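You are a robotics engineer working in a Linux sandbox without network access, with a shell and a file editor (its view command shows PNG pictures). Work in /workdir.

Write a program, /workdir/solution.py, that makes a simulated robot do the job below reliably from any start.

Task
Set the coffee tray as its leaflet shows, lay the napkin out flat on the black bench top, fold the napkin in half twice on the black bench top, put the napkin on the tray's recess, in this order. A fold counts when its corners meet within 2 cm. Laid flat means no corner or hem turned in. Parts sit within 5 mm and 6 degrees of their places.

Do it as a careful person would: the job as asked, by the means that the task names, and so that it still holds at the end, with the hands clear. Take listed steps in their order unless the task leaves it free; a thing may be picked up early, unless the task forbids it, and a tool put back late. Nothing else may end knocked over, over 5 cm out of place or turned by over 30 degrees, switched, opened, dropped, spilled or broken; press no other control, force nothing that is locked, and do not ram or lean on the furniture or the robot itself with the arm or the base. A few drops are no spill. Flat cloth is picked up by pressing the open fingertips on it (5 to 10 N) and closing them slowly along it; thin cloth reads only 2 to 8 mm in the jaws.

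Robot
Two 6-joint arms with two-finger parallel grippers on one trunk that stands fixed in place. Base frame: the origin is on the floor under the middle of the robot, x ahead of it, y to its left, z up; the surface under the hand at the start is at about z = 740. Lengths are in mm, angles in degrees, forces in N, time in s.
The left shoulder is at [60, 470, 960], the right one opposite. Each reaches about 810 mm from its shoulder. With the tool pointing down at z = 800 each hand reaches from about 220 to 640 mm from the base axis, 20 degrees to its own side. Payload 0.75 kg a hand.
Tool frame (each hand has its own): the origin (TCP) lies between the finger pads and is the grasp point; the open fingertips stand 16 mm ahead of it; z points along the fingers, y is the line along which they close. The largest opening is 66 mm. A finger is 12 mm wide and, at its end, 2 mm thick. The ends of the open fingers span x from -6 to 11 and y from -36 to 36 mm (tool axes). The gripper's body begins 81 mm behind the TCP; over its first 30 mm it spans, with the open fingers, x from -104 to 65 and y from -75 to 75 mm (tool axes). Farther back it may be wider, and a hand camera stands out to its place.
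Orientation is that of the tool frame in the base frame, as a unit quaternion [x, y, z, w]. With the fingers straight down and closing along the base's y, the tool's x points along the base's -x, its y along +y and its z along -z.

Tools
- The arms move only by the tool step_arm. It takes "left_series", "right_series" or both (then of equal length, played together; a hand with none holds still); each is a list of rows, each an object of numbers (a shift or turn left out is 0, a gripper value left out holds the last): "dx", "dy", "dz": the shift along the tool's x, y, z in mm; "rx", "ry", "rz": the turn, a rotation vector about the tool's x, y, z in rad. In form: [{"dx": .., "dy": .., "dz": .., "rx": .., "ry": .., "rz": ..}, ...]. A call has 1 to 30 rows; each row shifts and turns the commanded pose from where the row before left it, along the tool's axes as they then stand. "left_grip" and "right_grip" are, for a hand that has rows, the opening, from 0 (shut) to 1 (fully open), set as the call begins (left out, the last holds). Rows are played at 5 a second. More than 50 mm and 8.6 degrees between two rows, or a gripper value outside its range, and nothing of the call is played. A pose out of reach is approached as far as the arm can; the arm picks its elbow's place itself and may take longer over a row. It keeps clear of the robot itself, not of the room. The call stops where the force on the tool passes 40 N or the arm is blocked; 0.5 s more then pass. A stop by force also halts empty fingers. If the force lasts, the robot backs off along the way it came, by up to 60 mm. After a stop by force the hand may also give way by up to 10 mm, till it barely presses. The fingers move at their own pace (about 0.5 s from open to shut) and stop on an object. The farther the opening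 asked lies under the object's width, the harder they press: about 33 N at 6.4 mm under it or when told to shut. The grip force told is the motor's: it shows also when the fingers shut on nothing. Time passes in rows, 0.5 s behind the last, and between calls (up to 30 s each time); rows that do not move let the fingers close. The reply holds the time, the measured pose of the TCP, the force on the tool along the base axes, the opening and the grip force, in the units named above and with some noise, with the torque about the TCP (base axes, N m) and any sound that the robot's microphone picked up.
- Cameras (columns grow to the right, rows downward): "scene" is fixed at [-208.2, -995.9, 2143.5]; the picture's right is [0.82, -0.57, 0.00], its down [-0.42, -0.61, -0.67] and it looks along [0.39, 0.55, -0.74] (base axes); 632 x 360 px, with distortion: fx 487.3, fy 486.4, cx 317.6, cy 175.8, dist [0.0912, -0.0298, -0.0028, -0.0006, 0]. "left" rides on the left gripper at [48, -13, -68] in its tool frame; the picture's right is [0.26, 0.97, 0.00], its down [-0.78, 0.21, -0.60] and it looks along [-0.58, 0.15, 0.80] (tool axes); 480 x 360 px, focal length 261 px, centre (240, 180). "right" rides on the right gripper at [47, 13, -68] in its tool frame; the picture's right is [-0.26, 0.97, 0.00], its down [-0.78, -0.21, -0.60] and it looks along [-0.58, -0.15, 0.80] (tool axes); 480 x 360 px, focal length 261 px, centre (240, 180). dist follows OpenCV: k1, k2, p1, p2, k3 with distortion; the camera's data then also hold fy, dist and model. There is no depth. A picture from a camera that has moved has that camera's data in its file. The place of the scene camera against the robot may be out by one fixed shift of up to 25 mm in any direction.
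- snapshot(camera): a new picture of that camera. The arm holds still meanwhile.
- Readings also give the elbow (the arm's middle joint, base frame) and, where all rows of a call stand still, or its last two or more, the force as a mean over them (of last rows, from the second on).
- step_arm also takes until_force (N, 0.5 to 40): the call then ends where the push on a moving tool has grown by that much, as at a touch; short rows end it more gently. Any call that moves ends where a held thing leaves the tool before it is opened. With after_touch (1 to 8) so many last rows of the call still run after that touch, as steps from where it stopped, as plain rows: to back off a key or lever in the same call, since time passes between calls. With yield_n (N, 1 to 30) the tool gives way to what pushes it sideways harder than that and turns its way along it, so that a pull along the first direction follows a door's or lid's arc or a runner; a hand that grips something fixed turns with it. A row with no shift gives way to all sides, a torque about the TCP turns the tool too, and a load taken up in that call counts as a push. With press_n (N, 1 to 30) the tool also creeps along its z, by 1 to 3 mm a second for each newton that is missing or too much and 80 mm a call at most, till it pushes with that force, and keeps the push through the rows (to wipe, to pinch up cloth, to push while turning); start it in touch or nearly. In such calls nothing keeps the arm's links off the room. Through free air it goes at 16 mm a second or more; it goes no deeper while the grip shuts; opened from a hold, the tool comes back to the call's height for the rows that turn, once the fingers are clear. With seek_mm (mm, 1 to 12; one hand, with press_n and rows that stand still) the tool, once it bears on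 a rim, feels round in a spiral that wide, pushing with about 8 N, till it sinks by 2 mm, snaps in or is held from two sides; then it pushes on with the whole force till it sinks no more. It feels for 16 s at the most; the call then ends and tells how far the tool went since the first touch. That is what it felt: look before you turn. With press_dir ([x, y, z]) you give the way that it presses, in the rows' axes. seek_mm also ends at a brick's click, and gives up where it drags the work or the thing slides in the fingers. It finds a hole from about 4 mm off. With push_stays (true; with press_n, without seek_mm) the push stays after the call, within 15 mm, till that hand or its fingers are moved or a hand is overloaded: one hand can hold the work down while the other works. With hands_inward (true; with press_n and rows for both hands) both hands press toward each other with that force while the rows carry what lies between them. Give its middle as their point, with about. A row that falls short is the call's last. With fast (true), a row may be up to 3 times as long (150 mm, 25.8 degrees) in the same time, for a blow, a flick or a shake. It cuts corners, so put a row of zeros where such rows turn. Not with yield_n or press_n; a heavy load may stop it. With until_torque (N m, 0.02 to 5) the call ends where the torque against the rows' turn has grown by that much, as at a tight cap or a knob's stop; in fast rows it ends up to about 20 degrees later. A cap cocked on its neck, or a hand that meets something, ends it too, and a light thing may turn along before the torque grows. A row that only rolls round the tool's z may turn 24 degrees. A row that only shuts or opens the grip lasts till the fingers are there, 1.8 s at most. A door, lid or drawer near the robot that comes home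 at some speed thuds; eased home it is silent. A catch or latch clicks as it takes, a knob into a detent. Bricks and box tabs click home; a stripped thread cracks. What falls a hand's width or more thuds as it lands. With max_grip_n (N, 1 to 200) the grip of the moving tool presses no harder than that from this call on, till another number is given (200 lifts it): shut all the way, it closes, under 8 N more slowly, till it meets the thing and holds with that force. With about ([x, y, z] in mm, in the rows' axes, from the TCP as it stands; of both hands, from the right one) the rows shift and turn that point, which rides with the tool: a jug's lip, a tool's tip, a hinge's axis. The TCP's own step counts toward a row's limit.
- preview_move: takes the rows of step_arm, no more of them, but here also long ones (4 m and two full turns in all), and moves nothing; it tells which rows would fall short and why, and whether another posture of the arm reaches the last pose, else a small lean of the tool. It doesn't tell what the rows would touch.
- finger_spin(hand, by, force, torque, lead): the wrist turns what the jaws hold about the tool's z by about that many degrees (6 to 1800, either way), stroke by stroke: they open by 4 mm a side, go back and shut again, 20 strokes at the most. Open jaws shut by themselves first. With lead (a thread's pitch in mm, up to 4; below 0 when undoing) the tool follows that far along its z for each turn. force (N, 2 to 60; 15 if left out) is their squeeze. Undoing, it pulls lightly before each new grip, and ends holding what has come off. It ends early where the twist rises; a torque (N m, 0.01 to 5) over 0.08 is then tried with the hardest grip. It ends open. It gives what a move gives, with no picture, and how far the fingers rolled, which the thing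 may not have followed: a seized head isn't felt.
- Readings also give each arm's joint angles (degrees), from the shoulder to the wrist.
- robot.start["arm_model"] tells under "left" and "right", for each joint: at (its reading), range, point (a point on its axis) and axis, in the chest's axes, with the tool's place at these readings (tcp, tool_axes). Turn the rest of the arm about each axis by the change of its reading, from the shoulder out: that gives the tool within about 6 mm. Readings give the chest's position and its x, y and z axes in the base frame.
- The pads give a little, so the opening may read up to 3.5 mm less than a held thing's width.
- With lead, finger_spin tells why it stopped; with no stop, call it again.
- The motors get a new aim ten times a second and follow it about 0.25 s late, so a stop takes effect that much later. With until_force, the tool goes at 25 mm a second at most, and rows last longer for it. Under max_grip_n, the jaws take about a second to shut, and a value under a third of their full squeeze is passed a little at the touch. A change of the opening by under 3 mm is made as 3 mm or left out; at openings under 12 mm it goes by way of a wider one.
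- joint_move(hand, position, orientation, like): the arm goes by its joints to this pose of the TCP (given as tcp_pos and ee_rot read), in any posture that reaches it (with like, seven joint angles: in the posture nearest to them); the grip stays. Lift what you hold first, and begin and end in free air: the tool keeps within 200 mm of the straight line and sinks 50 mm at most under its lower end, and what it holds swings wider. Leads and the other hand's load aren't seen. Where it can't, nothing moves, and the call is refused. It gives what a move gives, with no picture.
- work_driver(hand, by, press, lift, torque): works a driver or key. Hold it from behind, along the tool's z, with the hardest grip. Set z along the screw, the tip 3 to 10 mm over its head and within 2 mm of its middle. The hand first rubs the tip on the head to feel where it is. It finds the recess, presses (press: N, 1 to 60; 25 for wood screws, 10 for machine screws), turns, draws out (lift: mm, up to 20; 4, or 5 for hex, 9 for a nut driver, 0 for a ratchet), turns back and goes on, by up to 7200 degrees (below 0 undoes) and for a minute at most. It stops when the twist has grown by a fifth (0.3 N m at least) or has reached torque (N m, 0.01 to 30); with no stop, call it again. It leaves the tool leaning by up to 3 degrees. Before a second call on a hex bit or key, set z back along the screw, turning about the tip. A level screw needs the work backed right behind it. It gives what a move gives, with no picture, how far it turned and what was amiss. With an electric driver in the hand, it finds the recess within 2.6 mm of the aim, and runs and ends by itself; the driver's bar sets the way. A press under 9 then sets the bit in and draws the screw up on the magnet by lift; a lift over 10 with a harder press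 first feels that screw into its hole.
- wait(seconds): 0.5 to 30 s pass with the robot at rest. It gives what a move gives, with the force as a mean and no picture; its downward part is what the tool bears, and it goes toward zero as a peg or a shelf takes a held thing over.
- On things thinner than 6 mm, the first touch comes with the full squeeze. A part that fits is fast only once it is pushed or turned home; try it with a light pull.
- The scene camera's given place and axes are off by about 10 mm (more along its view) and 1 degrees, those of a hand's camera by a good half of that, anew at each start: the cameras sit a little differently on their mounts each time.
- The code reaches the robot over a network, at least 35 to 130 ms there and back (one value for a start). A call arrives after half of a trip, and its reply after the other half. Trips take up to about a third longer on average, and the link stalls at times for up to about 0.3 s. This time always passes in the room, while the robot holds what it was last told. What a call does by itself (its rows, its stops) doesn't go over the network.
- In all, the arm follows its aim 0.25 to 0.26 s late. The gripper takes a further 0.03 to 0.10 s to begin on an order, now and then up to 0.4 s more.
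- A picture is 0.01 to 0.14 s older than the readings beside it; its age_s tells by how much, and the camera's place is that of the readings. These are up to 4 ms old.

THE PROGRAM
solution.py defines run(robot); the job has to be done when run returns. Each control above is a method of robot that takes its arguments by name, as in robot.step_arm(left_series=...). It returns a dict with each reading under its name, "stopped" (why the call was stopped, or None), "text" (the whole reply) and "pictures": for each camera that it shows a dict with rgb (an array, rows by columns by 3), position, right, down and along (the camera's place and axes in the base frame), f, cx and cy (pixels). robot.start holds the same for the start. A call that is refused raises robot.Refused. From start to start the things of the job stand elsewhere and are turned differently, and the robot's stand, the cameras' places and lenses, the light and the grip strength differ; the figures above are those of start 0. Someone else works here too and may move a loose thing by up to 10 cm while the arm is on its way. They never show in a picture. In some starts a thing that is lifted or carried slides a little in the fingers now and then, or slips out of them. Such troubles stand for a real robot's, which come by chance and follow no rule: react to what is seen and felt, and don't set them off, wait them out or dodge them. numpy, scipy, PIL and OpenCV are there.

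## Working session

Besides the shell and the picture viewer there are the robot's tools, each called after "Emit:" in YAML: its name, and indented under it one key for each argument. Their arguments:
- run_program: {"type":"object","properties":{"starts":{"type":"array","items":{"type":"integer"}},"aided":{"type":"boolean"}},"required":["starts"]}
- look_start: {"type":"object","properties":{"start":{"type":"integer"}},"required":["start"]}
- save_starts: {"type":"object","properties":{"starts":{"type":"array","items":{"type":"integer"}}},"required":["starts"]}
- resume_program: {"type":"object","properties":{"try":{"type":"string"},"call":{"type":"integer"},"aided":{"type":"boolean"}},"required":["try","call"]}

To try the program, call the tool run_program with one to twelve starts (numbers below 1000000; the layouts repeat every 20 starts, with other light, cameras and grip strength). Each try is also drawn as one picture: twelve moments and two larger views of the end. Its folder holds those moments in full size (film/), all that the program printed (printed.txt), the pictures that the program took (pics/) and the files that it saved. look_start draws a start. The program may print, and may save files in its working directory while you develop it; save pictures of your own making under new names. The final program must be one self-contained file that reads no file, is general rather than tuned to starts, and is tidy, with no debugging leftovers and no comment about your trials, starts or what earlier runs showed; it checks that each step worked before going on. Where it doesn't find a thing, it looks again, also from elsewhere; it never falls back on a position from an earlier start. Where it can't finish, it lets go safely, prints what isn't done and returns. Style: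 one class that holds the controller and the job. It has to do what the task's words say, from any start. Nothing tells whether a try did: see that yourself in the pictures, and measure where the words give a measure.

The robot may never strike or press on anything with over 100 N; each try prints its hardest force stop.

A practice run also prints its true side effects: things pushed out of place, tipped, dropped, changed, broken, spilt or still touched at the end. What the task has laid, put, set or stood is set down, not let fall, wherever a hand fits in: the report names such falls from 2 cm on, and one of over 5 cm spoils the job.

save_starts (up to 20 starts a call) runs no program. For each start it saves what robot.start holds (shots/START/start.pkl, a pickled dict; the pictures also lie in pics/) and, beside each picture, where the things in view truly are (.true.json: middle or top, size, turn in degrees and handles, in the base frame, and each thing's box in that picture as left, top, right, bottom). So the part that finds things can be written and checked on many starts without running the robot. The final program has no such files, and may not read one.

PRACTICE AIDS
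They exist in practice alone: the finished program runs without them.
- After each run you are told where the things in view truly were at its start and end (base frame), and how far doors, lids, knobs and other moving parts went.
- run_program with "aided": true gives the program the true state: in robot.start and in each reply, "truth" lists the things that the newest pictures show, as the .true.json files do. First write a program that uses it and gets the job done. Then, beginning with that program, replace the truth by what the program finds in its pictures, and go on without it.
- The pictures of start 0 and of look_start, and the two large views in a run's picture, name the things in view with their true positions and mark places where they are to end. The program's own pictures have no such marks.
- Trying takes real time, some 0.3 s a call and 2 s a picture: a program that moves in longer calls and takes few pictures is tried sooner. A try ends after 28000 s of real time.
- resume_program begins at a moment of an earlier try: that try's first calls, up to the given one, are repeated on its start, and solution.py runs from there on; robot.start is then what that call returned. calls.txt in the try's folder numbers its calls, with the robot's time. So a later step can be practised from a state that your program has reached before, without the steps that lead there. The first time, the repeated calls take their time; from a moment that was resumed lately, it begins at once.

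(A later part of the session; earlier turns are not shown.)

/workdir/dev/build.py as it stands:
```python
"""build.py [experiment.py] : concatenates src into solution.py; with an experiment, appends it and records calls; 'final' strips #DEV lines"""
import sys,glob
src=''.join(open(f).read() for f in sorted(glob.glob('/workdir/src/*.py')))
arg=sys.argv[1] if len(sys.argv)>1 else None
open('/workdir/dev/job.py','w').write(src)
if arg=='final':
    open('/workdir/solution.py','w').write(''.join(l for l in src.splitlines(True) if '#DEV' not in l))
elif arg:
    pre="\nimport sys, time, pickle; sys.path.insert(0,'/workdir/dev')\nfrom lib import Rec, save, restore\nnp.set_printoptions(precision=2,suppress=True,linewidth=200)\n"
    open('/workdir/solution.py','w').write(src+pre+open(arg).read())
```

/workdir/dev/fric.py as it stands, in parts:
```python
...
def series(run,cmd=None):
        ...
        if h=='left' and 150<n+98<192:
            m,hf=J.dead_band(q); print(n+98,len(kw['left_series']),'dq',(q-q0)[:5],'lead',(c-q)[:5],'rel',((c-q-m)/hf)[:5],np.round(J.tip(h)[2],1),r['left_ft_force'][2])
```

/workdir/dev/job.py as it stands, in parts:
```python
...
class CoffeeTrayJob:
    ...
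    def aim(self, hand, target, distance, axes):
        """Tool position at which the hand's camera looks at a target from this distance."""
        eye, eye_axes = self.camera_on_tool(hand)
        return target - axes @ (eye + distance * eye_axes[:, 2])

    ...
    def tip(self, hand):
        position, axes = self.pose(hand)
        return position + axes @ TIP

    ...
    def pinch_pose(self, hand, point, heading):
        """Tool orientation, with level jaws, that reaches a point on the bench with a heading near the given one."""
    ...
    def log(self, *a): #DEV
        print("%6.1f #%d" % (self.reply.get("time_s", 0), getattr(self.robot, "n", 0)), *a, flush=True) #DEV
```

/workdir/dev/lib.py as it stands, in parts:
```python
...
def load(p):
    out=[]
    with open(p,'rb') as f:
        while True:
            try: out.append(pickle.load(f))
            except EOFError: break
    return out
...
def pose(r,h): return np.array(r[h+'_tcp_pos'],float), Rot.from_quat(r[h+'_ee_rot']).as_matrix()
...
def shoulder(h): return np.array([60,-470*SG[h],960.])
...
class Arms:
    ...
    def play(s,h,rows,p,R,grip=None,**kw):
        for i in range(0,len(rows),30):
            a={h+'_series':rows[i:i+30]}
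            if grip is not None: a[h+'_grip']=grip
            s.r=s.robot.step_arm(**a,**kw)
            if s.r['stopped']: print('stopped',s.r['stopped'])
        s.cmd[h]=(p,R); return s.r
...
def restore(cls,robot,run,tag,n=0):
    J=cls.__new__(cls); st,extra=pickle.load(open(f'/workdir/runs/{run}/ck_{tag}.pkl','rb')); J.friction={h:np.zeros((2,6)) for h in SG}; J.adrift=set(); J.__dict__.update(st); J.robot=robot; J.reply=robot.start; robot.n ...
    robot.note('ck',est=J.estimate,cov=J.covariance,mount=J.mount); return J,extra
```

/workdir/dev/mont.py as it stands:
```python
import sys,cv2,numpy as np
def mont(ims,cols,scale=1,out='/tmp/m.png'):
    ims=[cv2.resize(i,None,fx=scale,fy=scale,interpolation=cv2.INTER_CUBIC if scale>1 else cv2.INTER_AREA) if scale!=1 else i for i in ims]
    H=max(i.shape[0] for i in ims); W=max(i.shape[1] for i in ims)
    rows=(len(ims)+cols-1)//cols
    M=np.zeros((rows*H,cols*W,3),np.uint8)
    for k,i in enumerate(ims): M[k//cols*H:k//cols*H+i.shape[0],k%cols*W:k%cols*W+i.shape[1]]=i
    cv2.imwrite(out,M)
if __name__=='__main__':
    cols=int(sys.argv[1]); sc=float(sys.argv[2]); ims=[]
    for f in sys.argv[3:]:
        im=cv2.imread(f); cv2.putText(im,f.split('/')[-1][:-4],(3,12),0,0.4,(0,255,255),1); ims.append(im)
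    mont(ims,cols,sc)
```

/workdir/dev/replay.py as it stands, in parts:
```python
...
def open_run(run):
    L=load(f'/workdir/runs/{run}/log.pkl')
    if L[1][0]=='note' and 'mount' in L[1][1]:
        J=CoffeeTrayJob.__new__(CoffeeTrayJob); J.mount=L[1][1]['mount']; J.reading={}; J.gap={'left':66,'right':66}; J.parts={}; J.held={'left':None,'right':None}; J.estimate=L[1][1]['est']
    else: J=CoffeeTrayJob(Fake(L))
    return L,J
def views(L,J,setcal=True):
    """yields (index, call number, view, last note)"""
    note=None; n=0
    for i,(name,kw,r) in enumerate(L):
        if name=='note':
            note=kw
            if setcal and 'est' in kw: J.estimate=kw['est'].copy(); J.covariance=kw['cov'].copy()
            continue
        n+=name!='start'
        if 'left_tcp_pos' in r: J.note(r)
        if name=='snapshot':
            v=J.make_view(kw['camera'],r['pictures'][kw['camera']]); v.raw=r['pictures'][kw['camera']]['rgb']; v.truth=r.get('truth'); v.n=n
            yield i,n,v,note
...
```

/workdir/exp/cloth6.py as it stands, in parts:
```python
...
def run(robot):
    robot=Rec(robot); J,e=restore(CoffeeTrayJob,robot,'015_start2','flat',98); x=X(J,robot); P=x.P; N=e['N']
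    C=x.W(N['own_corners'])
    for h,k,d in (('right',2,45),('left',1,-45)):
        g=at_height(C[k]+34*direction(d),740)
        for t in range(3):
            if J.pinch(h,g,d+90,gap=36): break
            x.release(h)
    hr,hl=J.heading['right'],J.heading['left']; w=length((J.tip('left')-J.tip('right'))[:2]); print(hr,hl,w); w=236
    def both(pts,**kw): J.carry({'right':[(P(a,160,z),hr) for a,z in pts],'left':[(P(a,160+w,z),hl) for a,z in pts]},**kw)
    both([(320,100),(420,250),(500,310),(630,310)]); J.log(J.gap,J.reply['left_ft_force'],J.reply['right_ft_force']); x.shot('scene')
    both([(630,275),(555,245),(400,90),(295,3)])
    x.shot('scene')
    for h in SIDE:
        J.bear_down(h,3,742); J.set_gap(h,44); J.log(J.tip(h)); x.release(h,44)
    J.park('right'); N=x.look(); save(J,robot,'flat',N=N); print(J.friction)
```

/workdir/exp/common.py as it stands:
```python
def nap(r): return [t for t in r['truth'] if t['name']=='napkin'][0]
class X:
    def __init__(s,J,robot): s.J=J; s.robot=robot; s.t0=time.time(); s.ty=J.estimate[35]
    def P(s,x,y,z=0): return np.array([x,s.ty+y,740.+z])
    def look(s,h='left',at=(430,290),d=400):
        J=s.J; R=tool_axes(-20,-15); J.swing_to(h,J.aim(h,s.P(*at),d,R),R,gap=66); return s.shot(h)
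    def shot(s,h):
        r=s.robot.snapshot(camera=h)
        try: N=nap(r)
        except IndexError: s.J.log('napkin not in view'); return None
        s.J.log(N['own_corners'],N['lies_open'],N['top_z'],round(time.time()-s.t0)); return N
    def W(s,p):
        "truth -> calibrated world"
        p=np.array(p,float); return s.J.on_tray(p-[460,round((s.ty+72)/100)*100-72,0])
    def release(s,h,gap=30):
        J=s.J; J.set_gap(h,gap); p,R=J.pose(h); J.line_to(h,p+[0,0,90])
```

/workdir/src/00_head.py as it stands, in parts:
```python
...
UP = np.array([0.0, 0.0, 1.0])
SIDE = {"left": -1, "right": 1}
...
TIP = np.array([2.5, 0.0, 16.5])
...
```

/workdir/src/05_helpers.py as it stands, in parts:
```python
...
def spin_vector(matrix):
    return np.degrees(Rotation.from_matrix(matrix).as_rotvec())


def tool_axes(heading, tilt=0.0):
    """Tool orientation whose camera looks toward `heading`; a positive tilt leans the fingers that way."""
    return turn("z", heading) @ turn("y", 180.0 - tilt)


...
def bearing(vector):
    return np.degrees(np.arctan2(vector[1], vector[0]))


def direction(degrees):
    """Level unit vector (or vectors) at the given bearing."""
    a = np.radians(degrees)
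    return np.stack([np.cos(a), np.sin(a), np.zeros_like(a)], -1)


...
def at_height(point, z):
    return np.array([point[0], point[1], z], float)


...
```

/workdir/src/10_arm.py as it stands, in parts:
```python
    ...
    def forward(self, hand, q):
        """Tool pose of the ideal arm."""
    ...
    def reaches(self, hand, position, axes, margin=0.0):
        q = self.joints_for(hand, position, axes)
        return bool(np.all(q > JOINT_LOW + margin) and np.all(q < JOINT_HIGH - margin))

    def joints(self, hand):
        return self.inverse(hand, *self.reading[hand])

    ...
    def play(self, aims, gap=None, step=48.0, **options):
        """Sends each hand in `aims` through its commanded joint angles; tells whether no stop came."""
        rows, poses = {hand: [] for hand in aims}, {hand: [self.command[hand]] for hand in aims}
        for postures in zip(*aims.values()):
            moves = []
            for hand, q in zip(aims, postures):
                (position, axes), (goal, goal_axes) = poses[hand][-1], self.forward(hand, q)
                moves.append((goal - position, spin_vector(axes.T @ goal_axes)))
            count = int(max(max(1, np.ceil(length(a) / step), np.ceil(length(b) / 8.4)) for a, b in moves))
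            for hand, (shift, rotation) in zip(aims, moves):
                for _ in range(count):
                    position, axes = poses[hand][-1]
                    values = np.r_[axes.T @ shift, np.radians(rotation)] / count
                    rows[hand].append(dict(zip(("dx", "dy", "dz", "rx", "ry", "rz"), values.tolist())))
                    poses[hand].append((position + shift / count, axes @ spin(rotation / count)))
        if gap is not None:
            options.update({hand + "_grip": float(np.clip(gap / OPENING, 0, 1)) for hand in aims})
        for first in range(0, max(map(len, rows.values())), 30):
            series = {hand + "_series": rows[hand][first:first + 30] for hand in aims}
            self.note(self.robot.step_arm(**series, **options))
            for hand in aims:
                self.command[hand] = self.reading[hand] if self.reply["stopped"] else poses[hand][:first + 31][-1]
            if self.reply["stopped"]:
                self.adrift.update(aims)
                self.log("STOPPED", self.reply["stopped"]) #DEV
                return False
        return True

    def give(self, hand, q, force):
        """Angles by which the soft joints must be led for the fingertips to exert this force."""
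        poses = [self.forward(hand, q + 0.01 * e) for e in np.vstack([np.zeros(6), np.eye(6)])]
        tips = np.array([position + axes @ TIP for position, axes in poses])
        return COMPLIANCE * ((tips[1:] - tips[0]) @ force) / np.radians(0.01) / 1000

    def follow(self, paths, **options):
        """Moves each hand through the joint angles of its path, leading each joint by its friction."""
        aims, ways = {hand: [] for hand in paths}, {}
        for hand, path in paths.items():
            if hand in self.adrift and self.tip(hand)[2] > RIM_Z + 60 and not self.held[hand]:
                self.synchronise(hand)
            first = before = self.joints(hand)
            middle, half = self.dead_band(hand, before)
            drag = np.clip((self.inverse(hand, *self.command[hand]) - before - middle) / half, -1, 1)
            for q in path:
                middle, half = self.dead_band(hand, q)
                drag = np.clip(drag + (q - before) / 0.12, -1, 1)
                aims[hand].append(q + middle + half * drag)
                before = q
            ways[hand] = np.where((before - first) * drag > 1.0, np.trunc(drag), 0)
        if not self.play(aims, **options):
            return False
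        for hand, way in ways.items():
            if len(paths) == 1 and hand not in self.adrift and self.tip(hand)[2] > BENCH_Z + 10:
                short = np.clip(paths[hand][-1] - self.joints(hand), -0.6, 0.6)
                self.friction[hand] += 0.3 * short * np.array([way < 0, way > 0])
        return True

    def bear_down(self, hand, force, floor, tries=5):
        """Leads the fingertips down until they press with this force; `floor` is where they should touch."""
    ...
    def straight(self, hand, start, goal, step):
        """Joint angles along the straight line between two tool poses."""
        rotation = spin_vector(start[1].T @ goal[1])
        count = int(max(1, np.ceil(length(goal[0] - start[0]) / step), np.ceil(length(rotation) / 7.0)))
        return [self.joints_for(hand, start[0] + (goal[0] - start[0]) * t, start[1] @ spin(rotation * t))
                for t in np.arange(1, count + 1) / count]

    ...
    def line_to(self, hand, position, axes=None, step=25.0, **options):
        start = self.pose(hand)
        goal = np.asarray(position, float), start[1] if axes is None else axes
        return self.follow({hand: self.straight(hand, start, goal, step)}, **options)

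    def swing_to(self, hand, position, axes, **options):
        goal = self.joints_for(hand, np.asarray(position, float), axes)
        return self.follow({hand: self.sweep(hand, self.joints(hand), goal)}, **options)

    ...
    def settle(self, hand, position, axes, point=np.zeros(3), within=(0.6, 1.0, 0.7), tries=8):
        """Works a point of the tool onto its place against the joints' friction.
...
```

Emit:
resume_program:
  try: "015_start2"
  call: 98
  aided: true

```text
start 2: the program ran to its end; ended at 201 s after 27 calls; force stops 0; side effects: none; picture: runs/017_start2/film.png
truly, at the start (base frame, mm): small water glass middle [723.0, -265.0, 776.0], turned 140.0 degrees; brass candle dish middle [681.0, -425.0, 746.0], turned 75.0 degrees; mini pumpkin middle [696.0, -350.0, 763.0], turned 99.0 degrees; red sugar pot middle [354.0, -461.0, 759.0], turned -77.0 degrees; little cream jug middle [536.0, -343.0, 766.0], turned 96.0 degrees; little saucer middle [430.0, -359.0, 748.0], turned 71.0 degrees; green coffee cup middle [300.0, -361.0, 765.0], turned -79.0 degrees; wooden sugar lid middle [494.0, -455.0, 753.0], turned -147.0 degrees; night light candle middle [602.0, -407.0, 751.0], turned 108.0 degrees; napkin middle [416.0, 140.0, 760.0], its own corners [[466.0, 237.0, 741.0], [413.0, 145.0, 741.0], [336.0, 71.0, 741.0], [308.0, 143.0, 741.0]], 22% lying open; black bench top top [545.0, -67.0, 740.0], turned 90.0 degrees; tray's recess top [391.0, -172.0, 748.0], turned -90.0 degrees; oak coffee tray middle [460.0, -172.0, 749.0], turned -90.0 degrees; pin frog middle [315.0, -535.0, 750.0], turned -90.0 degrees; raffia spool middle [395.0, -535.0, 754.0], turned -90.0 degrees; stem tape middle [475.0, -535.0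, 749.0], turned -90.0 degrees
truly, at the end (base frame, mm): small water glass middle [723.0, -265.0, 776.0], turned 140.0 degrees; brass candle dish middle [681.0, -425.0, 746.0], turned 75.0 degrees; mini pumpkin middle [696.0, -350.0, 763.0], turned 99.0 degrees; red sugar pot middle [354.0, -461.0, 759.0], turned -77.0 degrees; little cream jug middle [536.0, -343.0, 766.0], turned 96.0 degrees; little saucer middle [430.0, -359.0, 748.0], turned 71.0 degrees; green coffee cup middle [300.0, -361.0, 765.0], turned -79.0 degrees; wooden sugar lid middle [494.0, -455.0, 753.0], turned -147.0 degrees; night light candle middle [602.0, -407.0, 751.0], turned 108.0 degrees; napkin middle [408.0, 113.0, 742.0], its own corners [[536.0, 277.0, 741.0], [252.0, 229.0, 745.0], [278.0, -31.0, 752.0], [532.0, 14.0, 741.0]], 92% lying open; black bench top top [545.0, -67.0, 740.0], turned 90.0 degrees; tray's recess top [391.0, -172.0, 748.0], turned -90.0 degrees; pin frog middle [315.0, -535.0, 750.0], turned -90.0 degrees; raffia spool middle [395.0, -535.0, 754.0], turned -90.0 degrees; stem tape middle [475.0, -535.0, 749.0], turned -90.0 degrees; brown box inner wall middle [430.0, -632.0, 741.0], turned to -0.0 degrees (shut 90.0, open 0.0)
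truly, parts that move: brown box inner wall turns from 90 (shut) to 0 (open) degrees: -0 at the start, -0 to -0 on the way, -0 at the end
 160.0 #102 press 36.2 0.2 [0.16 2.17 2.62] [-3.6, -8.4, 8.9] [ 0.35 -0.48  0.22]
 163.9 #104 firm 1.9 32.2 [1.55 2.46 3.32] [-3.2, -8.3, 8.6] [ 0.35 -0.47  0.23]
 170.7 #108 press 36.0 0.0 [ 0.6  -0.14  1.19] [1.0, 0.0, 10.0] [-0.05 -0.03 -0.2 ]
 174.7 #110 firm 2.0 18.8 [ 0.4  -0.04  1.19] [0.4, 0.1, 11.2] [-0.05 -0.03 -0.2 ]
135.0 -135.0 214.91249501845869
 179.5 #111 {'left': 2.0, 'right': 1.7} [-0.2, -1.7, 1.7] [1.5, 3.3, 3.9]
 179.5 #112 [[690.0, 283.0, 829.0], [611.0, 231.0, 1024.0], [635.0, -25.0, 1038.0], [619.0, 32.0, 790.0]] 0.16 1052.0 49
 183.8 #114 [[540.0, 277.0, 741.0], [271.0, 234.0, 742.0], [295.0, -26.0, 751.0], [532.0, 14.0, 741.0]] 0.92 754.0 61
 186.4 #116 [294.54 215.94 741.42]
 190.7 #120 [291.35 -12.6  742.96]
 200.9 #125 [[536.0, 277.0, 741.0], [252.0, 229.0, 745.0], [278.0, -31.0, 752.0], [532.0, 14.0, 741.0]] 0.92 757.0 79
CHECKPOINT flat call 125
{'left': array([[-0.04, -0.06, -0.08,  0.1 ,  0.03, -0.06],
       [-0.06, -0.06, -0.04,  0.05,  0.08, -0.06]]), 'right': array([[ 0.08, -0.08,  0.16,  0.  ,  0.12,  0.11],
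       [-0.01, -0.05, -0.08,  0.  , -0.18, -0.01]])}
```

```bash
cd /workdir; R=$(ls -d runs/* | tail -1); echo $R; ls $R/pics/*.png | wc -l;  python3 dev/mont.py 2 1 $(ls $R/pics/*.png | tail -2)
```

```text
runs/017_start2
4
```

View /tmp/m.png

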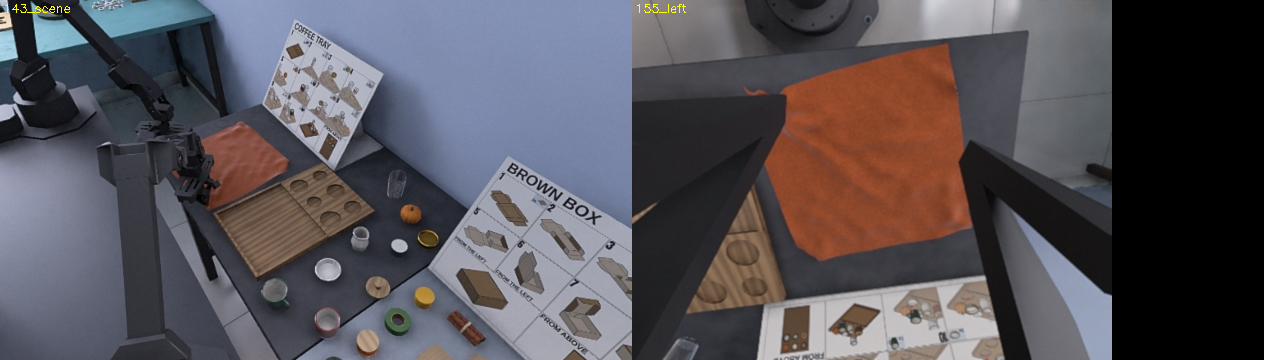

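```bash
cd /workdir && cat >> exp/common.py <<'E'
    def close(s,p,h='left',d=150,tilt=10):
        J=s.J; o=bearing(p-J.shoulder(h))
        for t in range(tilt,60,5):
            R=tool_axes(o,t); pos=J.aim(h,at_height(p,740),d,R)
            if J.reaches(h,pos,R,3): break
        J.swing_to(h,pos,R,gap=66); return s.shot(h)
    def stroke(s,h,a,b,force,z=2,gap=0):
        J=s.J; hd,R=J.pinch_pose(h,(a+b)/2,bearing(b-a)+90)
        J.swing_to(h,a+[0,0,60]-R@TIP,R,gap=gap); J.line_to(h,a+[0,0,z+1]-R@TIP,R)
        if force: J.bear_down(h,force,742)
        else: J.settle(h,a+[0,0,z]-R@TIP,R,TIP,within=(3,1,2),tries=4)
        q0=J.joints(h); lead=J.give(h,q0,-force*UP); path=J.straight(h,J.pose(h),(b+[0,0,z]-R@TIP,R),8)
        J.follow({h:[q+lead for q in path]}); J.log('stroke end',J.tip(h)-b,J.reply[h+'_ft_force'])
        J.line_to(h,J.pose(h)[0]+[0,0,70])
E
cat > exp/cloth7.py <<'E'
exec(open('/workdir/exp/common.py').read())
def run(robot):
    robot=Rec(robot); J,e=restore(CoffeeTrayJob,robot,'017_start2','flat',125); x=X(J,robot); P=x.P; N=e['N']
    C=x.W(N['own_corners']); C[:,2]=740
    for k in range(4): x.close(C[k]+[0,-15*(k>1),0])
    d=direction(-135); x.stroke('left',C[2]-60*d,C[2]+25*d,0,z=4); x.close(C[2])
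    d=direction(-45); x.stroke('left',C[3]+15*d,C[3]-45*d,3); x.close(C[3])
    x.stroke('left',C[3]-30*d,C[3]+30*d,3); x.close(C[3])
    x.look()
E
python3 dev/build.py exp/cloth7.py
```

```text
(no output)
```

Emit:
resume_program:
  try: "017_start2"
  call: 125
  aided: true

```text
start 2: the program ran to its end; ended at 240 s after 40 calls; force stops 0; side effects: none; picture: runs/018_start2/film.png
truly, at the start (base frame, mm): small water glass middle [723.0, -265.0, 776.0], turned 140.0 degrees; brass candle dish middle [681.0, -425.0, 746.0], turned 75.0 degrees; mini pumpkin middle [696.0, -350.0, 763.0], turned 99.0 degrees; red sugar pot middle [354.0, -461.0, 759.0], turned -77.0 degrees; little cream jug middle [536.0, -343.0, 766.0], turned 96.0 degrees; little saucer middle [430.0, -359.0, 748.0], turned 71.0 degrees; green coffee cup middle [300.0, -361.0, 765.0], turned -79.0 degrees; wooden sugar lid middle [494.0, -455.0, 753.0], turned -147.0 degrees; night light candle middle [602.0, -407.0, 751.0], turned 108.0 degrees; napkin middle [416.0, 140.0, 760.0], its own corners [[466.0, 237.0, 741.0], [413.0, 145.0, 741.0], [336.0, 71.0, 741.0], [308.0, 143.0, 741.0]], 22% lying open; black bench top top [545.0, -67.0, 740.0], turned 90.0 degrees; tray's recess top [391.0, -172.0, 748.0], turned -90.0 degrees; oak coffee tray middle [460.0, -172.0, 749.0], turned -90.0 degrees; pin frog middle [315.0, -535.0, 750.0], turned -90.0 degrees; raffia spool middle [395.0, -535.0, 754.0], turned -90.0 degrees; stem tape middle [475.0, -535.0, 749.0], turned -90.0 degrees
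truly, at the end (base frame, mm): small water glass middle [723.0, -265.0, 776.0], turned 140.0 degrees; brass candle dish middle [681.0, -425.0, 746.0], turned 75.0 degrees; mini pumpkin middle [696.0, -350.0, 763.0], turned 99.0 degrees; red sugar pot middle [354.0, -461.0, 759.0], turned -77.0 degrees; little cream jug middle [536.0, -343.0, 766.0], turned 96.0 degrees; little saucer middle [430.0, -359.0, 748.0], turned 71.0 degrees; green coffee cup middle [300.0, -361.0, 765.0], turned -79.0 degrees; wooden sugar lid middle [494.0, -455.0, 753.0], turned -147.0 degrees; night light candle middle [602.0, -407.0, 751.0], turned 108.0 degrees; napkin middle [408.0, 119.0, 743.0], its own corners [[532.0, 282.0, 741.0], [252.0, 229.0, 745.0], [292.0, -45.0, 753.0], [525.0, 55.0, 741.0]], 89% lying open; black bench top top [545.0, -67.0, 740.0], turned 90.0 degrees; tray's recess top [391.0, -172.0, 748.0], turned -90.0 degrees; tray leaflet middle [739.0, 113.0, 873.0], turned -90.0 degrees; pin frog middle [315.0, -535.0, 750.0], turned -90.0 degrees; raffia spool middle [395.0, -535.0, 754.0], turned -90.0 degrees; stem tape middle [475.0, -535.0, 749.0], turned -90.0 degrees
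truly, parts that move: brown box inner wall turns from 90 (shut) to 0 (open) degrees: -0 at the start, -0 to -0 on the way, -0 at the end
 203.7 #127 [[536.0, 277.0, 741.0], [252.0, 229.0, 745.0], [278.0, -31.0, 752.0], [532.0, 14.0, 741.0]] 0.92 757.0 2
 206.1 #129 [[536.0, 277.0, 741.0], [252.0, 229.0, 745.0], [278.0, -31.0, 752.0], [532.0, 14.0, 741.0]] 0.92 757.0 4
 208.3 #131 [[536.0, 277.0, 741.0], [252.0, 229.0, 745.0], [278.0, -31.0, 752.0], [532.0, 14.0, 741.0]] 0.92 757.0 6
 210.4 #133 [[536.0, 277.0, 741.0], [252.0, 229.0, 745.0], [278.0, -31.0, 752.0], [532.0, 14.0, 741.0]] 0.92 757.0 8
 218.1 #141 stroke end [223.03  55.03  19.17] [13.8, -14.5, -3.9]
 219.8 #144 [[536.0, 277.0, 741.0], [252.0, 229.0, 745.0], [278.0, -31.0, 752.0], [532.0, 14.0, 741.0]] 0.92 757.0 14
 225.1 #148 stroke end [-3.31 41.43 10.99] [10.9, -8.6, -3.8]
 227.8 #151 [[534.0, 280.0, 741.0], [252.0, 229.0, 745.0], [292.0, -45.0, 753.0], [523.0, 57.0, 741.0]] 0.88 762.0 22
 237.7 #160 stroke end [-31.37 201.06   5.83] [12.7, -7.5, 0.0]
 239.2 #163 [[532.0, 282.0, 741.0], [252.0, 229.0, 745.0], [292.0, -45.0, 753.0], [525.0, 55.0, 741.0]] 0.89 758.0 31
 240.0 #165 [[532.0, 282.0, 741.0], [252.0, 229.0, 745.0], [292.0, -45.0, 753.0], [525.0, 55.0, 741.0]] 0.89 758.0 32
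```

```bash
cd /workdir; R=$(ls -d runs/* | tail -1); echo $R; ls $R/pics/*.png | wc -l;  python3 dev/mont.py 4 1 $(ls $R/pics/*.png | tail -8)
```

```text
runs/018_start2
9
```

View /tmp/m.png

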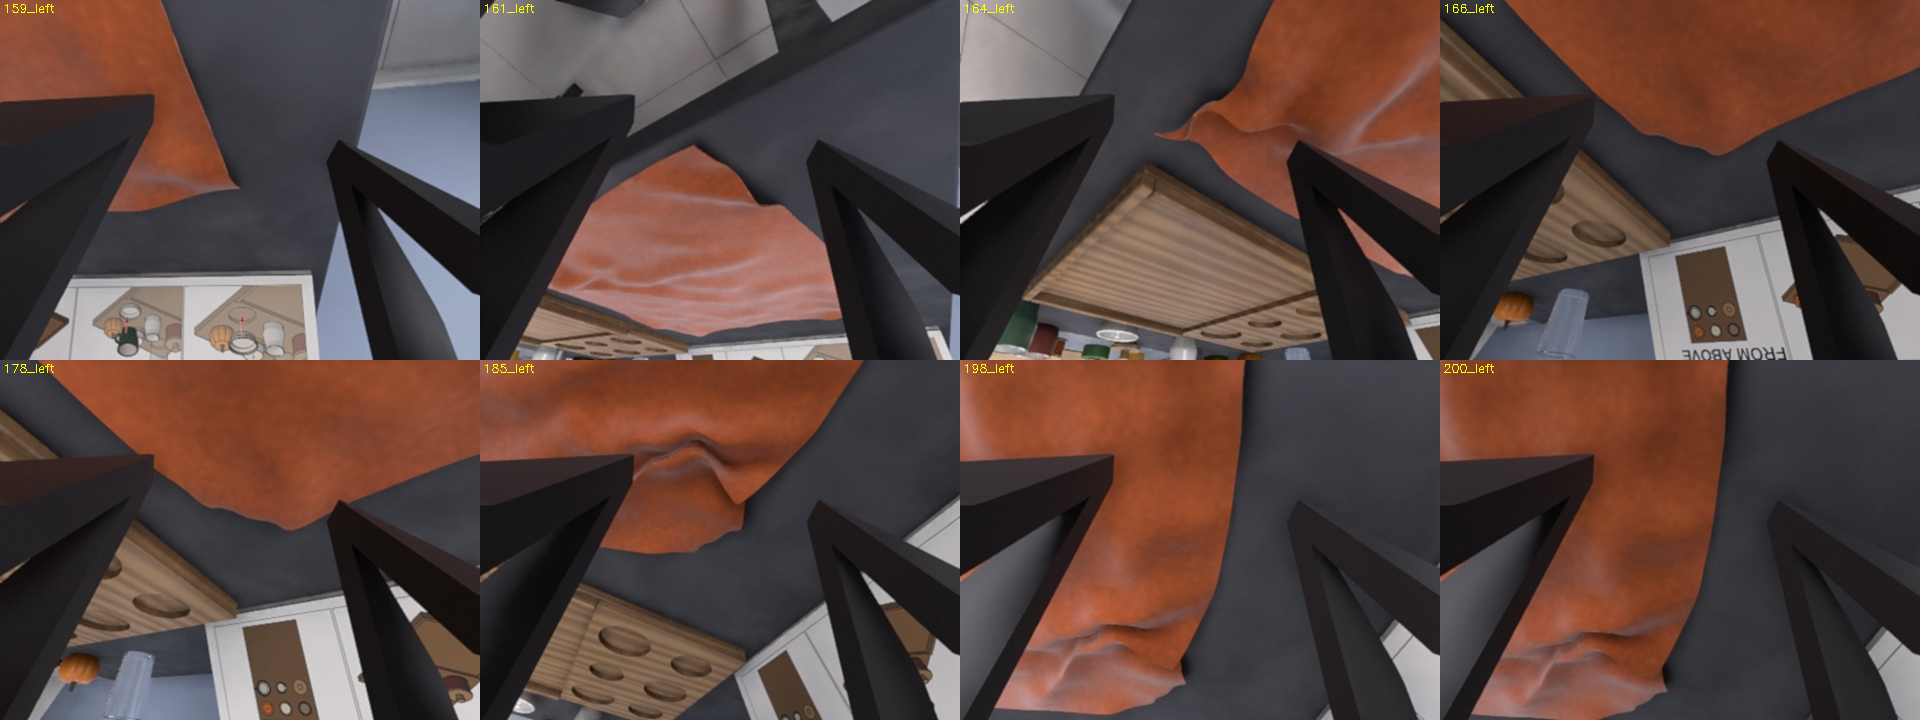

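```bash
cd /workdir/dev && python3 - <<'E'
from replay import *
L,J=open_run('018_start2'); n=125
for name,kw,r in L[1:]:
    if name=='note': continue
    n+=1
    if name=='step_arm' and 131<n<166: print(n,len(kw['left_series']),r['left_tcp_pos'],r['left_joint angles'],r['left_ft_force'],r['text'].split('chest axes')[1][70:330].replace('\n',' | '))
E
```

```text
132 7 [515.2, 28.1, 793.8] [43.5, 70.8, 0.0, 21.4, 2.0, 78.7, 2.0] [-1.5, 1.3, 1.6] 
134 6 [506.9, 24.3, 791.3] [44.2, 70.7, 0.0, 22.0, 2.1, 79.0, 2.7] [5.9, -5.4, 0.9] 
135 11 [507.9, 24.5, 791.0] [44.2, 70.8, 0.0, 21.8, 2.2, 79.0, 2.6] [3.0, -2.8, -0.5] 
136 1 [500.1, 27.3, 782.5] [44.4, 67.6, 0.0, 30.0, 2.6, 74.9, 2.6] [8.2, -6.4, -3.3] 
137 1 [502.5, 26.9, 785.3] [44.4, 67.6, 0.0, 29.4, 2.2, 74.9, 2.6] [0.7, -1.5, -4.0] 
138 1 [503.6, 25.9, 787.2] [44.4, 67.6, 0.0, 28.9, 2.2, 75.0, 2.6] [-0.4, 1.1, -3.2] 
139 1 [503.7, 25.8, 787.6] [44.4, 67.6, 0.0, 28.9, 2.2, 75.0, 2.6] [-0.7, 0.5, -2.7] 
140 30 [520.8, 24.2, 801.7] [43.3, 71.2, 0.0, 19.4, 2.5, 78.5, 1.8] [4.2, -4.8, -0.6] 
141 5 [484.2, 13.0, 776.1] [46.5, 67.0, 0.0, 32.2, 1.9, 72.7, 4.6] [13.8, -14.5, -3.9] 
142 7 [520.6, 25.5, 801.2] [43.3, 70.9, 0.0, 19.9, 2.4, 78.5, 2.1] [-4.5, 6.1, 1.3] 
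143 9 [520.3, 20.6, 778.7] [43.6, 70.1, 0.0, 26.0, 2.4, 71.6, 0.9] [-9.9, 8.9, 2.3] 
145 9 [524.4, 20.6, 779.5] [43.4, 70.1, 0.0, 26.0, 2.2, 70.7, 1.0] [1.6, -1.9, 1.6] 
146 4 [517.2, 27.1, 763.7] [42.7, 70.4, 0.0, 28.2, 4.6, 70.7, -6.5] [-4.1, 5.2, 1.6] 
147 3 [516.0, 28.3, 759.7] [42.8, 69.3, 0.0, 31.2, 4.3, 68.5, -6.7] [7.0, -7.4, 9.4] 
148 6 [496.7, 90.7, 767.5] [39.4, 53.4, 0.0, 61.7, 5.4, 56.4, -11.5] [10.9, -8.6, -3.8] 
149 6 [521.5, 114.2, 817.3] [35.1, 70.8, 0.0, 17.0, 7.4, 98.1, -37.9] [-0.9, 0.7, -2.4] 
150 7 [523.6, 112.8, 825.3] [35.1, 70.4, 0.0, 16.1, 7.4, 98.4, -38.9] [-4.2, 2.2, 0.2] 
152 12 [523.8, 112.9, 829.1] [35.1, 70.5, 0.0, 15.2, 7.4, 99.1, -39.2] [-4.6, 1.4, 0.1] 
153 15 [520.7, 114.9, 815.8] [35.1, 70.8, 0.0, 17.3, 7.4, 98.1, -39.5] [8.0, -6.2, -4.4] 
154 3 [520.8, 133.8, 810.3] [34.0, 63.3, 0.0, 33.3, 6.1, 90.1, -43.1] [-7.6, 4.7, -1.3] 
155 3 [517.5, 146.3, 791.6] [33.3, 61.8, 0.0, 39.9, 5.6, 86.0, -45.2] [14.2, -8.6, -4.3] 
156 3 [513.8, 161.1, 778.1] [32.6, 60.0, 0.0, 46.1, 4.5, 82.4, -46.9] [14.9, -9.5, -4.4] 
157 3 [512.3, 175.8, 765.8] [31.7, 59.1, 0.0, 50.5, 3.7, 79.5, -48.8] [13.9, -8.1, -3.9] 
158 3 [509.0, 186.0, 759.9] [31.3, 57.4, 0.0, 55.0, 2.7, 76.4, -50.3] [10.9, -8.3, 0.2] 
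159 30 [535.8, 186.6, 780.8] [30.6, 70.3, 0.0, 25.6, 0.4, 97.8, -60.2] [-4.2, 2.8, 1.0] 
160 2 [522.1, 190.0, 763.5] [31.2, 64.0, 0.0, 41.5, 0.2, 87.4, -55.4] [12.7, -7.5, 0.0] 
161 11 [536.0, 188.0, 781.8] [31.1, 71.0, 0.0, 23.9, -1.2, 99.2, -60.0] [-8.3, 4.8, 1.0] 
162 9 [538.4, 186.2, 775.5] [31.1, 70.5, 0.0, 26.0, -1.2, 96.4, -59.5] [1.5, -1.1, 1.2] 
164 15 [537.1, 187.0, 771.9] [31.1, 70.3, 0.0, 27.1, -1.2, 95.7, -59.7] [6.6, -3.0, 0.7] 
```

View /workdir/runs/018_start2/film.png

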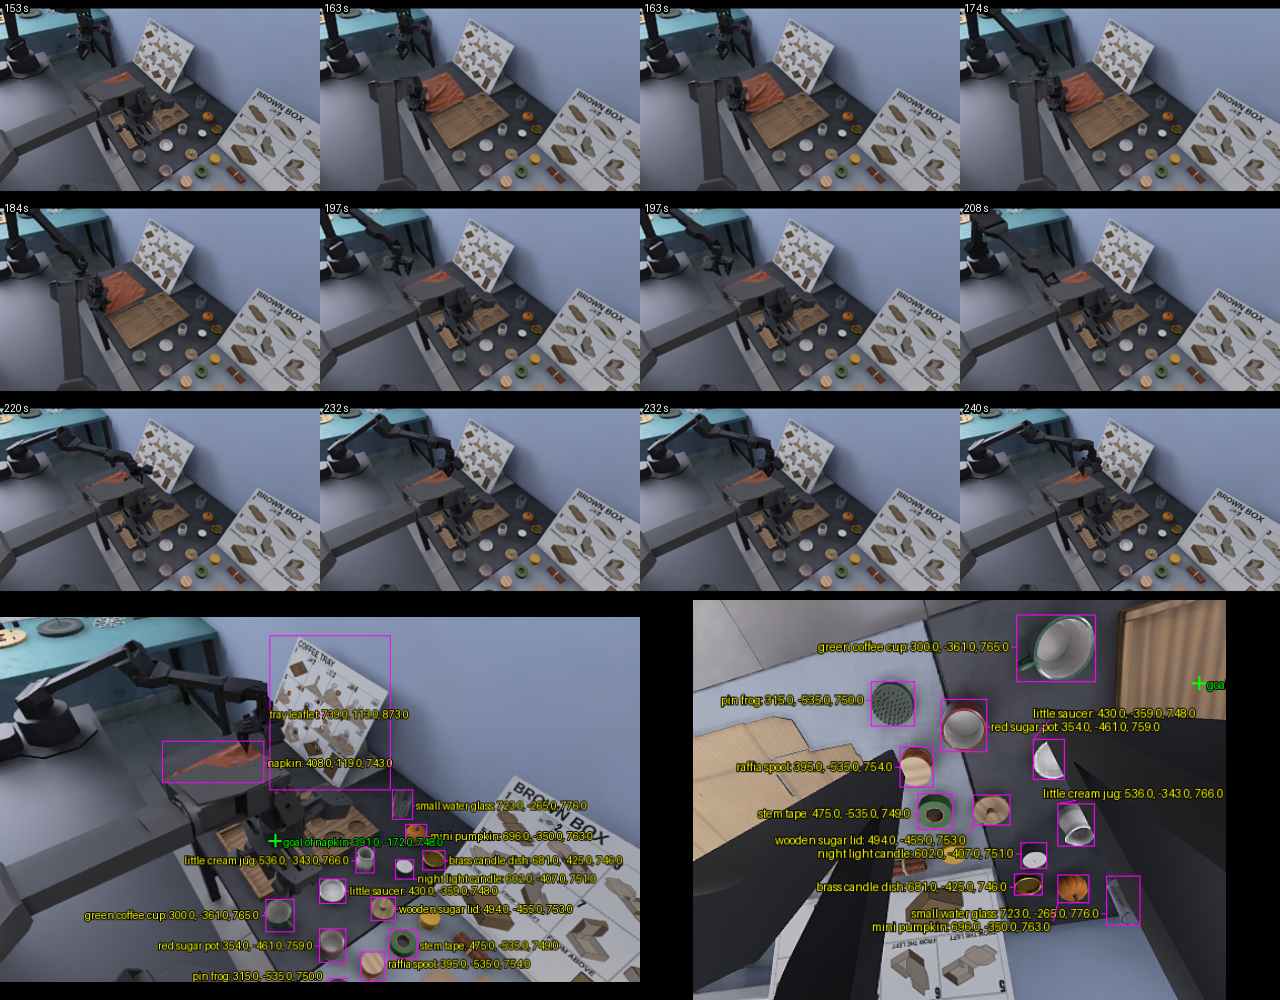

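```bash
cd /workdir/dev && python3 - <<'E'
from fric import *
cmd=pickle.load(open('/workdir/runs/017_start2/ck_flat.pkl','rb'))[0]['command']
for J,n,h,q,q0,c,r,kw in series('018_start2',cmd):
    if n+125<146: print(n+125,len(kw['left_series']),'cmd',J.forward(h,c)[0].round(),c.round(1),'meas',J.reading[h][0],q.round(1))
    if n+125 in(132,134): print(r['text'][-700:])
E
```

```text
126 10 cmd [486. 290. 783.] [22.2 32.4 99.5  2.4 40.2  1. ] meas [484.2 291.3 777.9] [22.2 33.  99.5  2.4 40.3  1.2]
128 8 cmd [217. 267. 787.] [ 51.7   5.7 147.4   2.5  17.8   2.2] meas [244.2 260.4 781.6] [ 48.1   9.9 142.4   2.6  19.5   2.9]
130 8 cmd [254.  -1. 793.] [67.1 37.9 86.6  2.  46.8  1.1] meas [291.6  -1.5 785. ] [63.2 41.7 80.7  2.3 49.7  0.2]
132 7 cmd [495.  30. 798.] [44.6 61.5 39.   2.2 70.2  1.7] meas [515.2  28.1 793.8] [43.5 70.4 22.   2.  78.4  2.1]
t_joint angles: [43.5, 70.8, 0.0, 21.4, 2.0, 78.7, 2.0]
left_elbow: [279.9, 261.0, 1002.1]
left hand out of reach, approached as far as the arm can: row 7 (row 7: joint 2 at its end (1 is at the shoulder); short by 23.0 mm and 2.0 degrees)
right_tcp_pos: [270.8, -436.8, 1019.0]
right_ee_rot: [0.009, 1.0, 0.018, 0.006]
right_ft_force: [2.1, 0.3, -0.4]
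right_ft_torque: [-0.02, -0.12, -0.01]
right_finger_gap: 44.0
right_gripper_force: 0.1
right_joint angles: [7.1, -28.0, 0.0, 124.5, 2.0, 82.5, 7.9]
right_elbow: [-27.1, -481.0, 1252.9]
left joints allow a turn about the tool's z of: [170.0, -170.0]
chest position: [-0.1, 0.0, 959.8]
chest axes: [[1.0, 0.0, 0.0], [0.0, 1.0, 0.0], [0.0, 0.0, 1.0]]
134 6 cmd [322.   9. 838.] [59.4 42.7 67.2  2.7 69.9 15.8] meas [506.9  24.3 791.3] [44.3 70.3 22.8  2.2 78.7  2.8]
ft_joint angles: [44.2, 70.7, 0.0, 22.0, 2.1, 79.0, 2.7]
left_elbow: [277.1, 259.0, 1002.9]
left hand out of reach, approached as far as the arm can: row 1 (row 1: joint 2 at its end (1 is at the shoulder); short by 25.0 mm and 1.0 degrees)
right_tcp_pos: [270.7, -436.9, 1019.0]
right_ee_rot: [0.009, 1.0, 0.018, 0.006]
right_ft_force: [1.9, 0.3, 0.5]
right_ft_torque: [-0.06, -0.09, -0.01]
right_finger_gap: 44.0
right_gripper_force: 0.1
right_joint angles: [7.1, -28.0, 0.0, 124.6, 2.0, 82.5, 7.9]
right_elbow: [-27.1, -481.0, 1252.9]
left joints allow a turn about the tool's z of: [170.0, -170.0]
chest position: [-0.1, 0.0, 959.8]
chest axes: [[1.0, 0.0, 0.0], [0.0, 1.0, 0.0], [0.0, 0.0, 1.0]]
135 11 cmd [322.   6. 784.] [59.6 47.7 68.6  2.7 63.3 16. ] meas [507.9  24.5 791. ] [44.2 70.5 22.4  2.1 78.7  2.7]
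136 1 cmd [317.   2. 793.] [60.3 46.3 69.7  2.9 62.4 16.6] meas [500.1  27.3 782.5] [44.4 67.5 29.9  2.6 75.   2.7]
137 1 cmd [318.   3. 793.] [60.3 46.3 69.7  2.3 62.4 16.6] meas [502.5  26.9 785.3] [44.3 67.5 29.4  2.3 75.   2.6]
138 1 cmd [318.   3. 793.] [60.3 46.3 69.7  2.3 62.4 16.6] meas [503.6  25.9 787.2] [44.4 67.3 29.4  2.2 74.7  2.6]
139 1 cmd [318.   3. 793.] [60.3 46.3 69.7  2.6 62.4 16.6] meas [503.7  25.8 787.6] [44.4 67.4 29.3  2.2 74.8  2.6]
140 30 cmd [296. -40. 787.] [64.5 53.5 56.6  2.  68.9 21.4] meas [520.8  24.2 801.7] [43.3 70.7 20.1  2.5 78.2  1.8]
141 5 cmd [260. -54. 776.] [68.2 55.6 54.8  2.6 70.3 24.6] meas [484.2  13.  776.1] [46.6 66.7 32.7  1.9 72.4  4.7]
142 7 cmd [482.   1. 883.] [47.3 60.5 25.1  2.2 82.6  5. ] meas [520.6  25.5 801.2] [43.3 70.7 20.3  2.4 78.4  2.2]
143 9 cmd [248.  11. 804.] [67.2 33.5 92.4  2.1 43.4  1.3] meas [520.3  20.6 778.7] [43.6 69.8 26.7  2.4 71.2  1. ]
145 9 cmd [537.  -5. 847.] [46.8 62.9 29.8 -7.5 64.1 25.9] meas [524.4  20.6 779.5] [43.4 69.7 26.8  2.2 70.2  1.1]
```

```bash
cd /workdir/dev && python3 - <<'E'
from lib import load
import glob
for f in sorted(glob.glob('/workdir/runs/01[2-8]*/log.pkl')):
    n=0
    for name,kw,r in load(f)[1:]:
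        if name=='note': continue
        n+=1
        k=[x for x in r if 'reach' in x or 'short' in x]
        if k and not ('018' in f and n>7): print(f[14:24],n,len(kw.get('left_series',kw.get('right_series',[]))),k,r[k[0]],r['left_joint angles'])
E
```

```text
018_start2 3 8 ['left hand out of reach, approached as far as the arm can'] row 8 (row 8: the arm would meet the robot's body; short by 30.0 mm and 3.0 degrees) [48.1, 10.1, 0.0, 142.3, 2.4, 19.3, 3.0]
018_start2 7 7 ['left hand out of reach, approached as far as the arm can'] row 7 (row 7: joint 2 at its end (1 is at the shoulder); short by 23.0 mm and 2.0 degrees) [43.5, 70.8, 0.0, 21.4, 2.0, 78.7, 2.0]
```

```bash
cd /workdir && python3 - <<'E'
s=open('src/10_arm.py').read()
a=s.index('            for hand in aims:\n                self.command[hand] = self.reading[hand] if self.reply["stopped"] else poses'); b=s.index('    def follow(self')
s=s[:a]+'''            if self.reply["stopped"] or any("out of reach" in key for key in self.reply):
                self.command.update({hand: self.reading[hand] for hand in aims})
                self.adrift.update(aims)
                self.log("STOPPED", self.reply["stopped"], [v for k, v in self.reply.items() if "out of reach" in k]) #DEV
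                return False
            self.command.update({hand: poses[hand][:first + 31][-1] for hand in aims})
        return True

'''+s[b:]
s=s.replace(" and not self.held[hand]:\n                self.synchronise",":\n                self.synchronise")
open('src/10_arm.py','w').write(s)
E
cat > exp/cloth7.py <<'E'
exec(open('/workdir/exp/common.py').read())
def run(robot):
    robot=Rec(robot); J,e=restore(CoffeeTrayJob,robot,'017_start2','flat',125); x=X(J,robot); P=x.P; N=e['N']
    C=x.W(N['own_corners']); C[:,2]=740
    for h,y in (('left',230),('left',420),('right',0),('right',-300)):
      for z in (757,800,850):
        out=[]
        for hd in (0,90,180):
            p0,R0=J.command[h]; R=tool_axes(bearing(np.array([300,y])-J.shoulder(h)[:2])+(hd if hd<180 else 160)*SIDE[h],0); p=np.array([340,y,z])
            rv=spin_vector(R0.T@R); rows=[dict(zip(('dx','dy','dz','rx','ry','rz'),np.r_[R0.T@(p-p0),np.radians(rv)].tolist()))]
            rows+=[dict(zip(('dx','dy','dz'),(R.T@[-10,0,0]).tolist()))]*20
            r=robot.preview_move(**{h+'_series':rows}); t=r['text']; i=t.find('row'); out.append(t[i:i+95].replace('\n','|'))
        print(h,y,z,out)
    d=direction(-135); x.stroke('left',C[2]-60*d,C[2]+25*d,0,z=4); x.close(C[2],d=200)
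    d=direction(-45); x.stroke('left',C[3]+15*d,C[3]-45*d,3); x.close(C[3],d=200)
    x.stroke('left',C[3]-30*d,C[3]+30*d,3); x.close(C[3],d=200)
    x.look()
E
python3 dev/build.py exp/cloth7.py
```

```text
(no output)
```

Emit:
resume_program:
  try: "017_start2"
  call: 125
  aided: true

```text
start 2: the program crashed; ended at 206 s after 38 calls; force stops 0; side effects: ct napkin is still touched; picture: runs/019_start2/film.png
truly, at the start (base frame, mm): small water glass middle [723.0, -265.0, 776.0], turned 140.0 degrees; brass candle dish middle [681.0, -425.0, 746.0], turned 75.0 degrees; mini pumpkin middle [696.0, -350.0, 763.0], turned 99.0 degrees; red sugar pot middle [354.0, -461.0, 759.0], turned -77.0 degrees; little cream jug middle [536.0, -343.0, 766.0], turned 96.0 degrees; little saucer middle [430.0, -359.0, 748.0], turned 71.0 degrees; green coffee cup middle [300.0, -361.0, 765.0], turned -79.0 degrees; wooden sugar lid middle [494.0, -455.0, 753.0], turned -147.0 degrees; night light candle middle [602.0, -407.0, 751.0], turned 108.0 degrees; napkin middle [416.0, 140.0, 760.0], its own corners [[466.0, 237.0, 741.0], [413.0, 145.0, 741.0], [336.0, 71.0, 741.0], [308.0, 143.0, 741.0]], 22% lying open; black bench top top [545.0, -67.0, 740.0], turned 90.0 degrees; tray's recess top [391.0, -172.0, 748.0], turned -90.0 degrees; oak coffee tray middle [460.0, -172.0, 749.0], turned -90.0 degrees; pin frog middle [315.0, -535.0, 750.0], turned -90.0 degrees; raffia spool middle [395.0, -535.0, 754.0], turned -90.0 degrees; stem tape middle [475.0, -535.0, 749.0], turned -90.0 degrees
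truly, at the end (base frame, mm): small water glass middle [723.0, -265.0, 776.0], turned 140.0 degrees; brass candle dish middle [681.0, -425.0, 746.0], turned 75.0 degrees; mini pumpkin middle [696.0, -350.0, 763.0], turned 99.0 degrees; red sugar pot middle [354.0, -461.0, 759.0], turned -77.0 degrees; little cream jug middle [536.0, -343.0, 766.0], turned 96.0 degrees; little saucer middle [430.0, -359.0, 748.0], turned 71.0 degrees; green coffee cup middle [300.0, -361.0, 765.0], turned -79.0 degrees; wooden sugar lid middle [494.0, -455.0, 753.0], turned -147.0 degrees; night light candle middle [602.0, -407.0, 751.0], turned 108.0 degrees; napkin middle [408.0, 113.0, 742.0], its own corners [[536.0, 277.0, 741.0], [252.0, 229.0, 745.0], [278.0, -33.0, 752.0], [532.0, 14.0, 741.0]], 93% lying open; black bench top top [545.0, -67.0, 740.0], turned 90.0 degrees; tray's recess top [391.0, -172.0, 748.0], turned -90.0 degrees; oak coffee tray middle [460.0, -172.0, 749.0], turned -90.0 degrees; pin frog middle [315.0, -535.0, 750.0], turned -90.0 degrees; raffia spool middle [395.0, -535.0, 754.0], turned -90.0 degrees; stem tape middle [475.0, -535.0, 749.0], turned -90.0 degrees
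truly, parts that move: brown box inner wall turns from 90 (shut) to 0 (open) degrees: -0 at the start, -0 to -0 on the way, -0 at the end
17, 18, 19, 20, 21 (row 15: the arm would meet the robot's body; short by 6.0 mm an"]
right 0 757 ["row 11, 12, 13, 14, 15, 16, 17, 18, 19, 20, 21 (row 11: the arm would meet the robot's body; sh", "row 13, 14, 15, 16, 17, 18, 19, 20, 21 (row 13: the arm would meet the robot's body; short by 7", 'row 1, 2, 3, 4, 5, 6, 7, 8, 9, 10, 11, 12, 13, 14, 15, 16, 17, 18, 19, 20, 21 (row 1: joint 6 a']
right 0 800 ["row 13, 14, 15, 16, 17, 18, 19, 20, 21 (row 13: the arm would meet the robot's body; short by 6", "row 14, 15, 16, 17, 18, 19, 20, 21 (row 14: the arm would meet the robot's body; short by 8.0 m", 'row 1, 2, 3, 4, 5, 6, 7, 8, 9, 10, 11, 12, 13, 14, 15, 16, 17, 18, 19, 20, 21 (row 1: joint 6 a']
right 0 850 ["row 15, 16, 17, 18, 19, 20, 21 (row 15: the arm would meet the robot's body; short by 5.0 mm an", "row 17, 18, 19, 20, 21 (row 17: the arm would meet the robot's body; short by 13.0 mm and 0.0 d", 'row 1, 2, 3, 4, 5, 6, 7, 8, 9, 10, 11, 12, 13, 14, 15, 16, 17, 18, 19, 20, 21 (row 1: joint 6 a']
right -300 757 ["row 12, 13, 14, 15, 16, 17, 18, 19, 20, 21 (row 12: the arm would meet the robot's body; short ", "row 11, 12, 13, 14, 15, 16, 17, 18, 19, 20, 21 (row 11: the arm would meet the robot's body; sh", 'row 1, 2, 3, 4, 5, 6, 7, 8, 9, 10, 11, 12, 13, 14, 15, 16, 17, 18, 19, 20, 21 (row 1: joint 6 a']
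right -300 800 ["row 14, 15, 16, 17, 18, 19, 20, 21 (row 14: the arm would meet the robot's body; short by 10.0 ", "row 13, 14, 15, 16, 17, 18, 19, 20, 21 (row 13: the arm would meet the robot's body; short by 8", 'row 1, 2, 3, 4, 5, 6, 7, 8, 9, 10, 11, 12, 13, 14, 15, 16, 17, 18, 19, 20, 21 (row 1: joint 6 a']
right -300 850 ["row 16, 17, 18, 19, 20, 21 (row 16: the arm would meet the robot's body; short by 11.0 mm and 0", "row 16, 17, 18, 19, 20, 21 (row 16: the arm would meet the robot's body; short by 11.0 mm and 0", 'row 1, 2, 3, 4, 5, 6, 7, 8, 9, 10, 11, 12, 13, 14, 15, 16, 17, 18, 19, 20, 21 (row 1: joint 6 a']
Traceback (most recent call last):
  File "solution.py", line 723, in run
    d=direction(-135); x.stroke('left',C[2]-60*d,C[2]+25*d,0,z=4); x.close(C[2],d=200)
                       ~~~~~~~~^^^^^^^^^^^^^^^^^^^^^^^^^^^^^^^^^^
  File "<string>", line 28, in stroke
AttributeError: 'CoffeeTrayJob' object has no attribute 'give'
```

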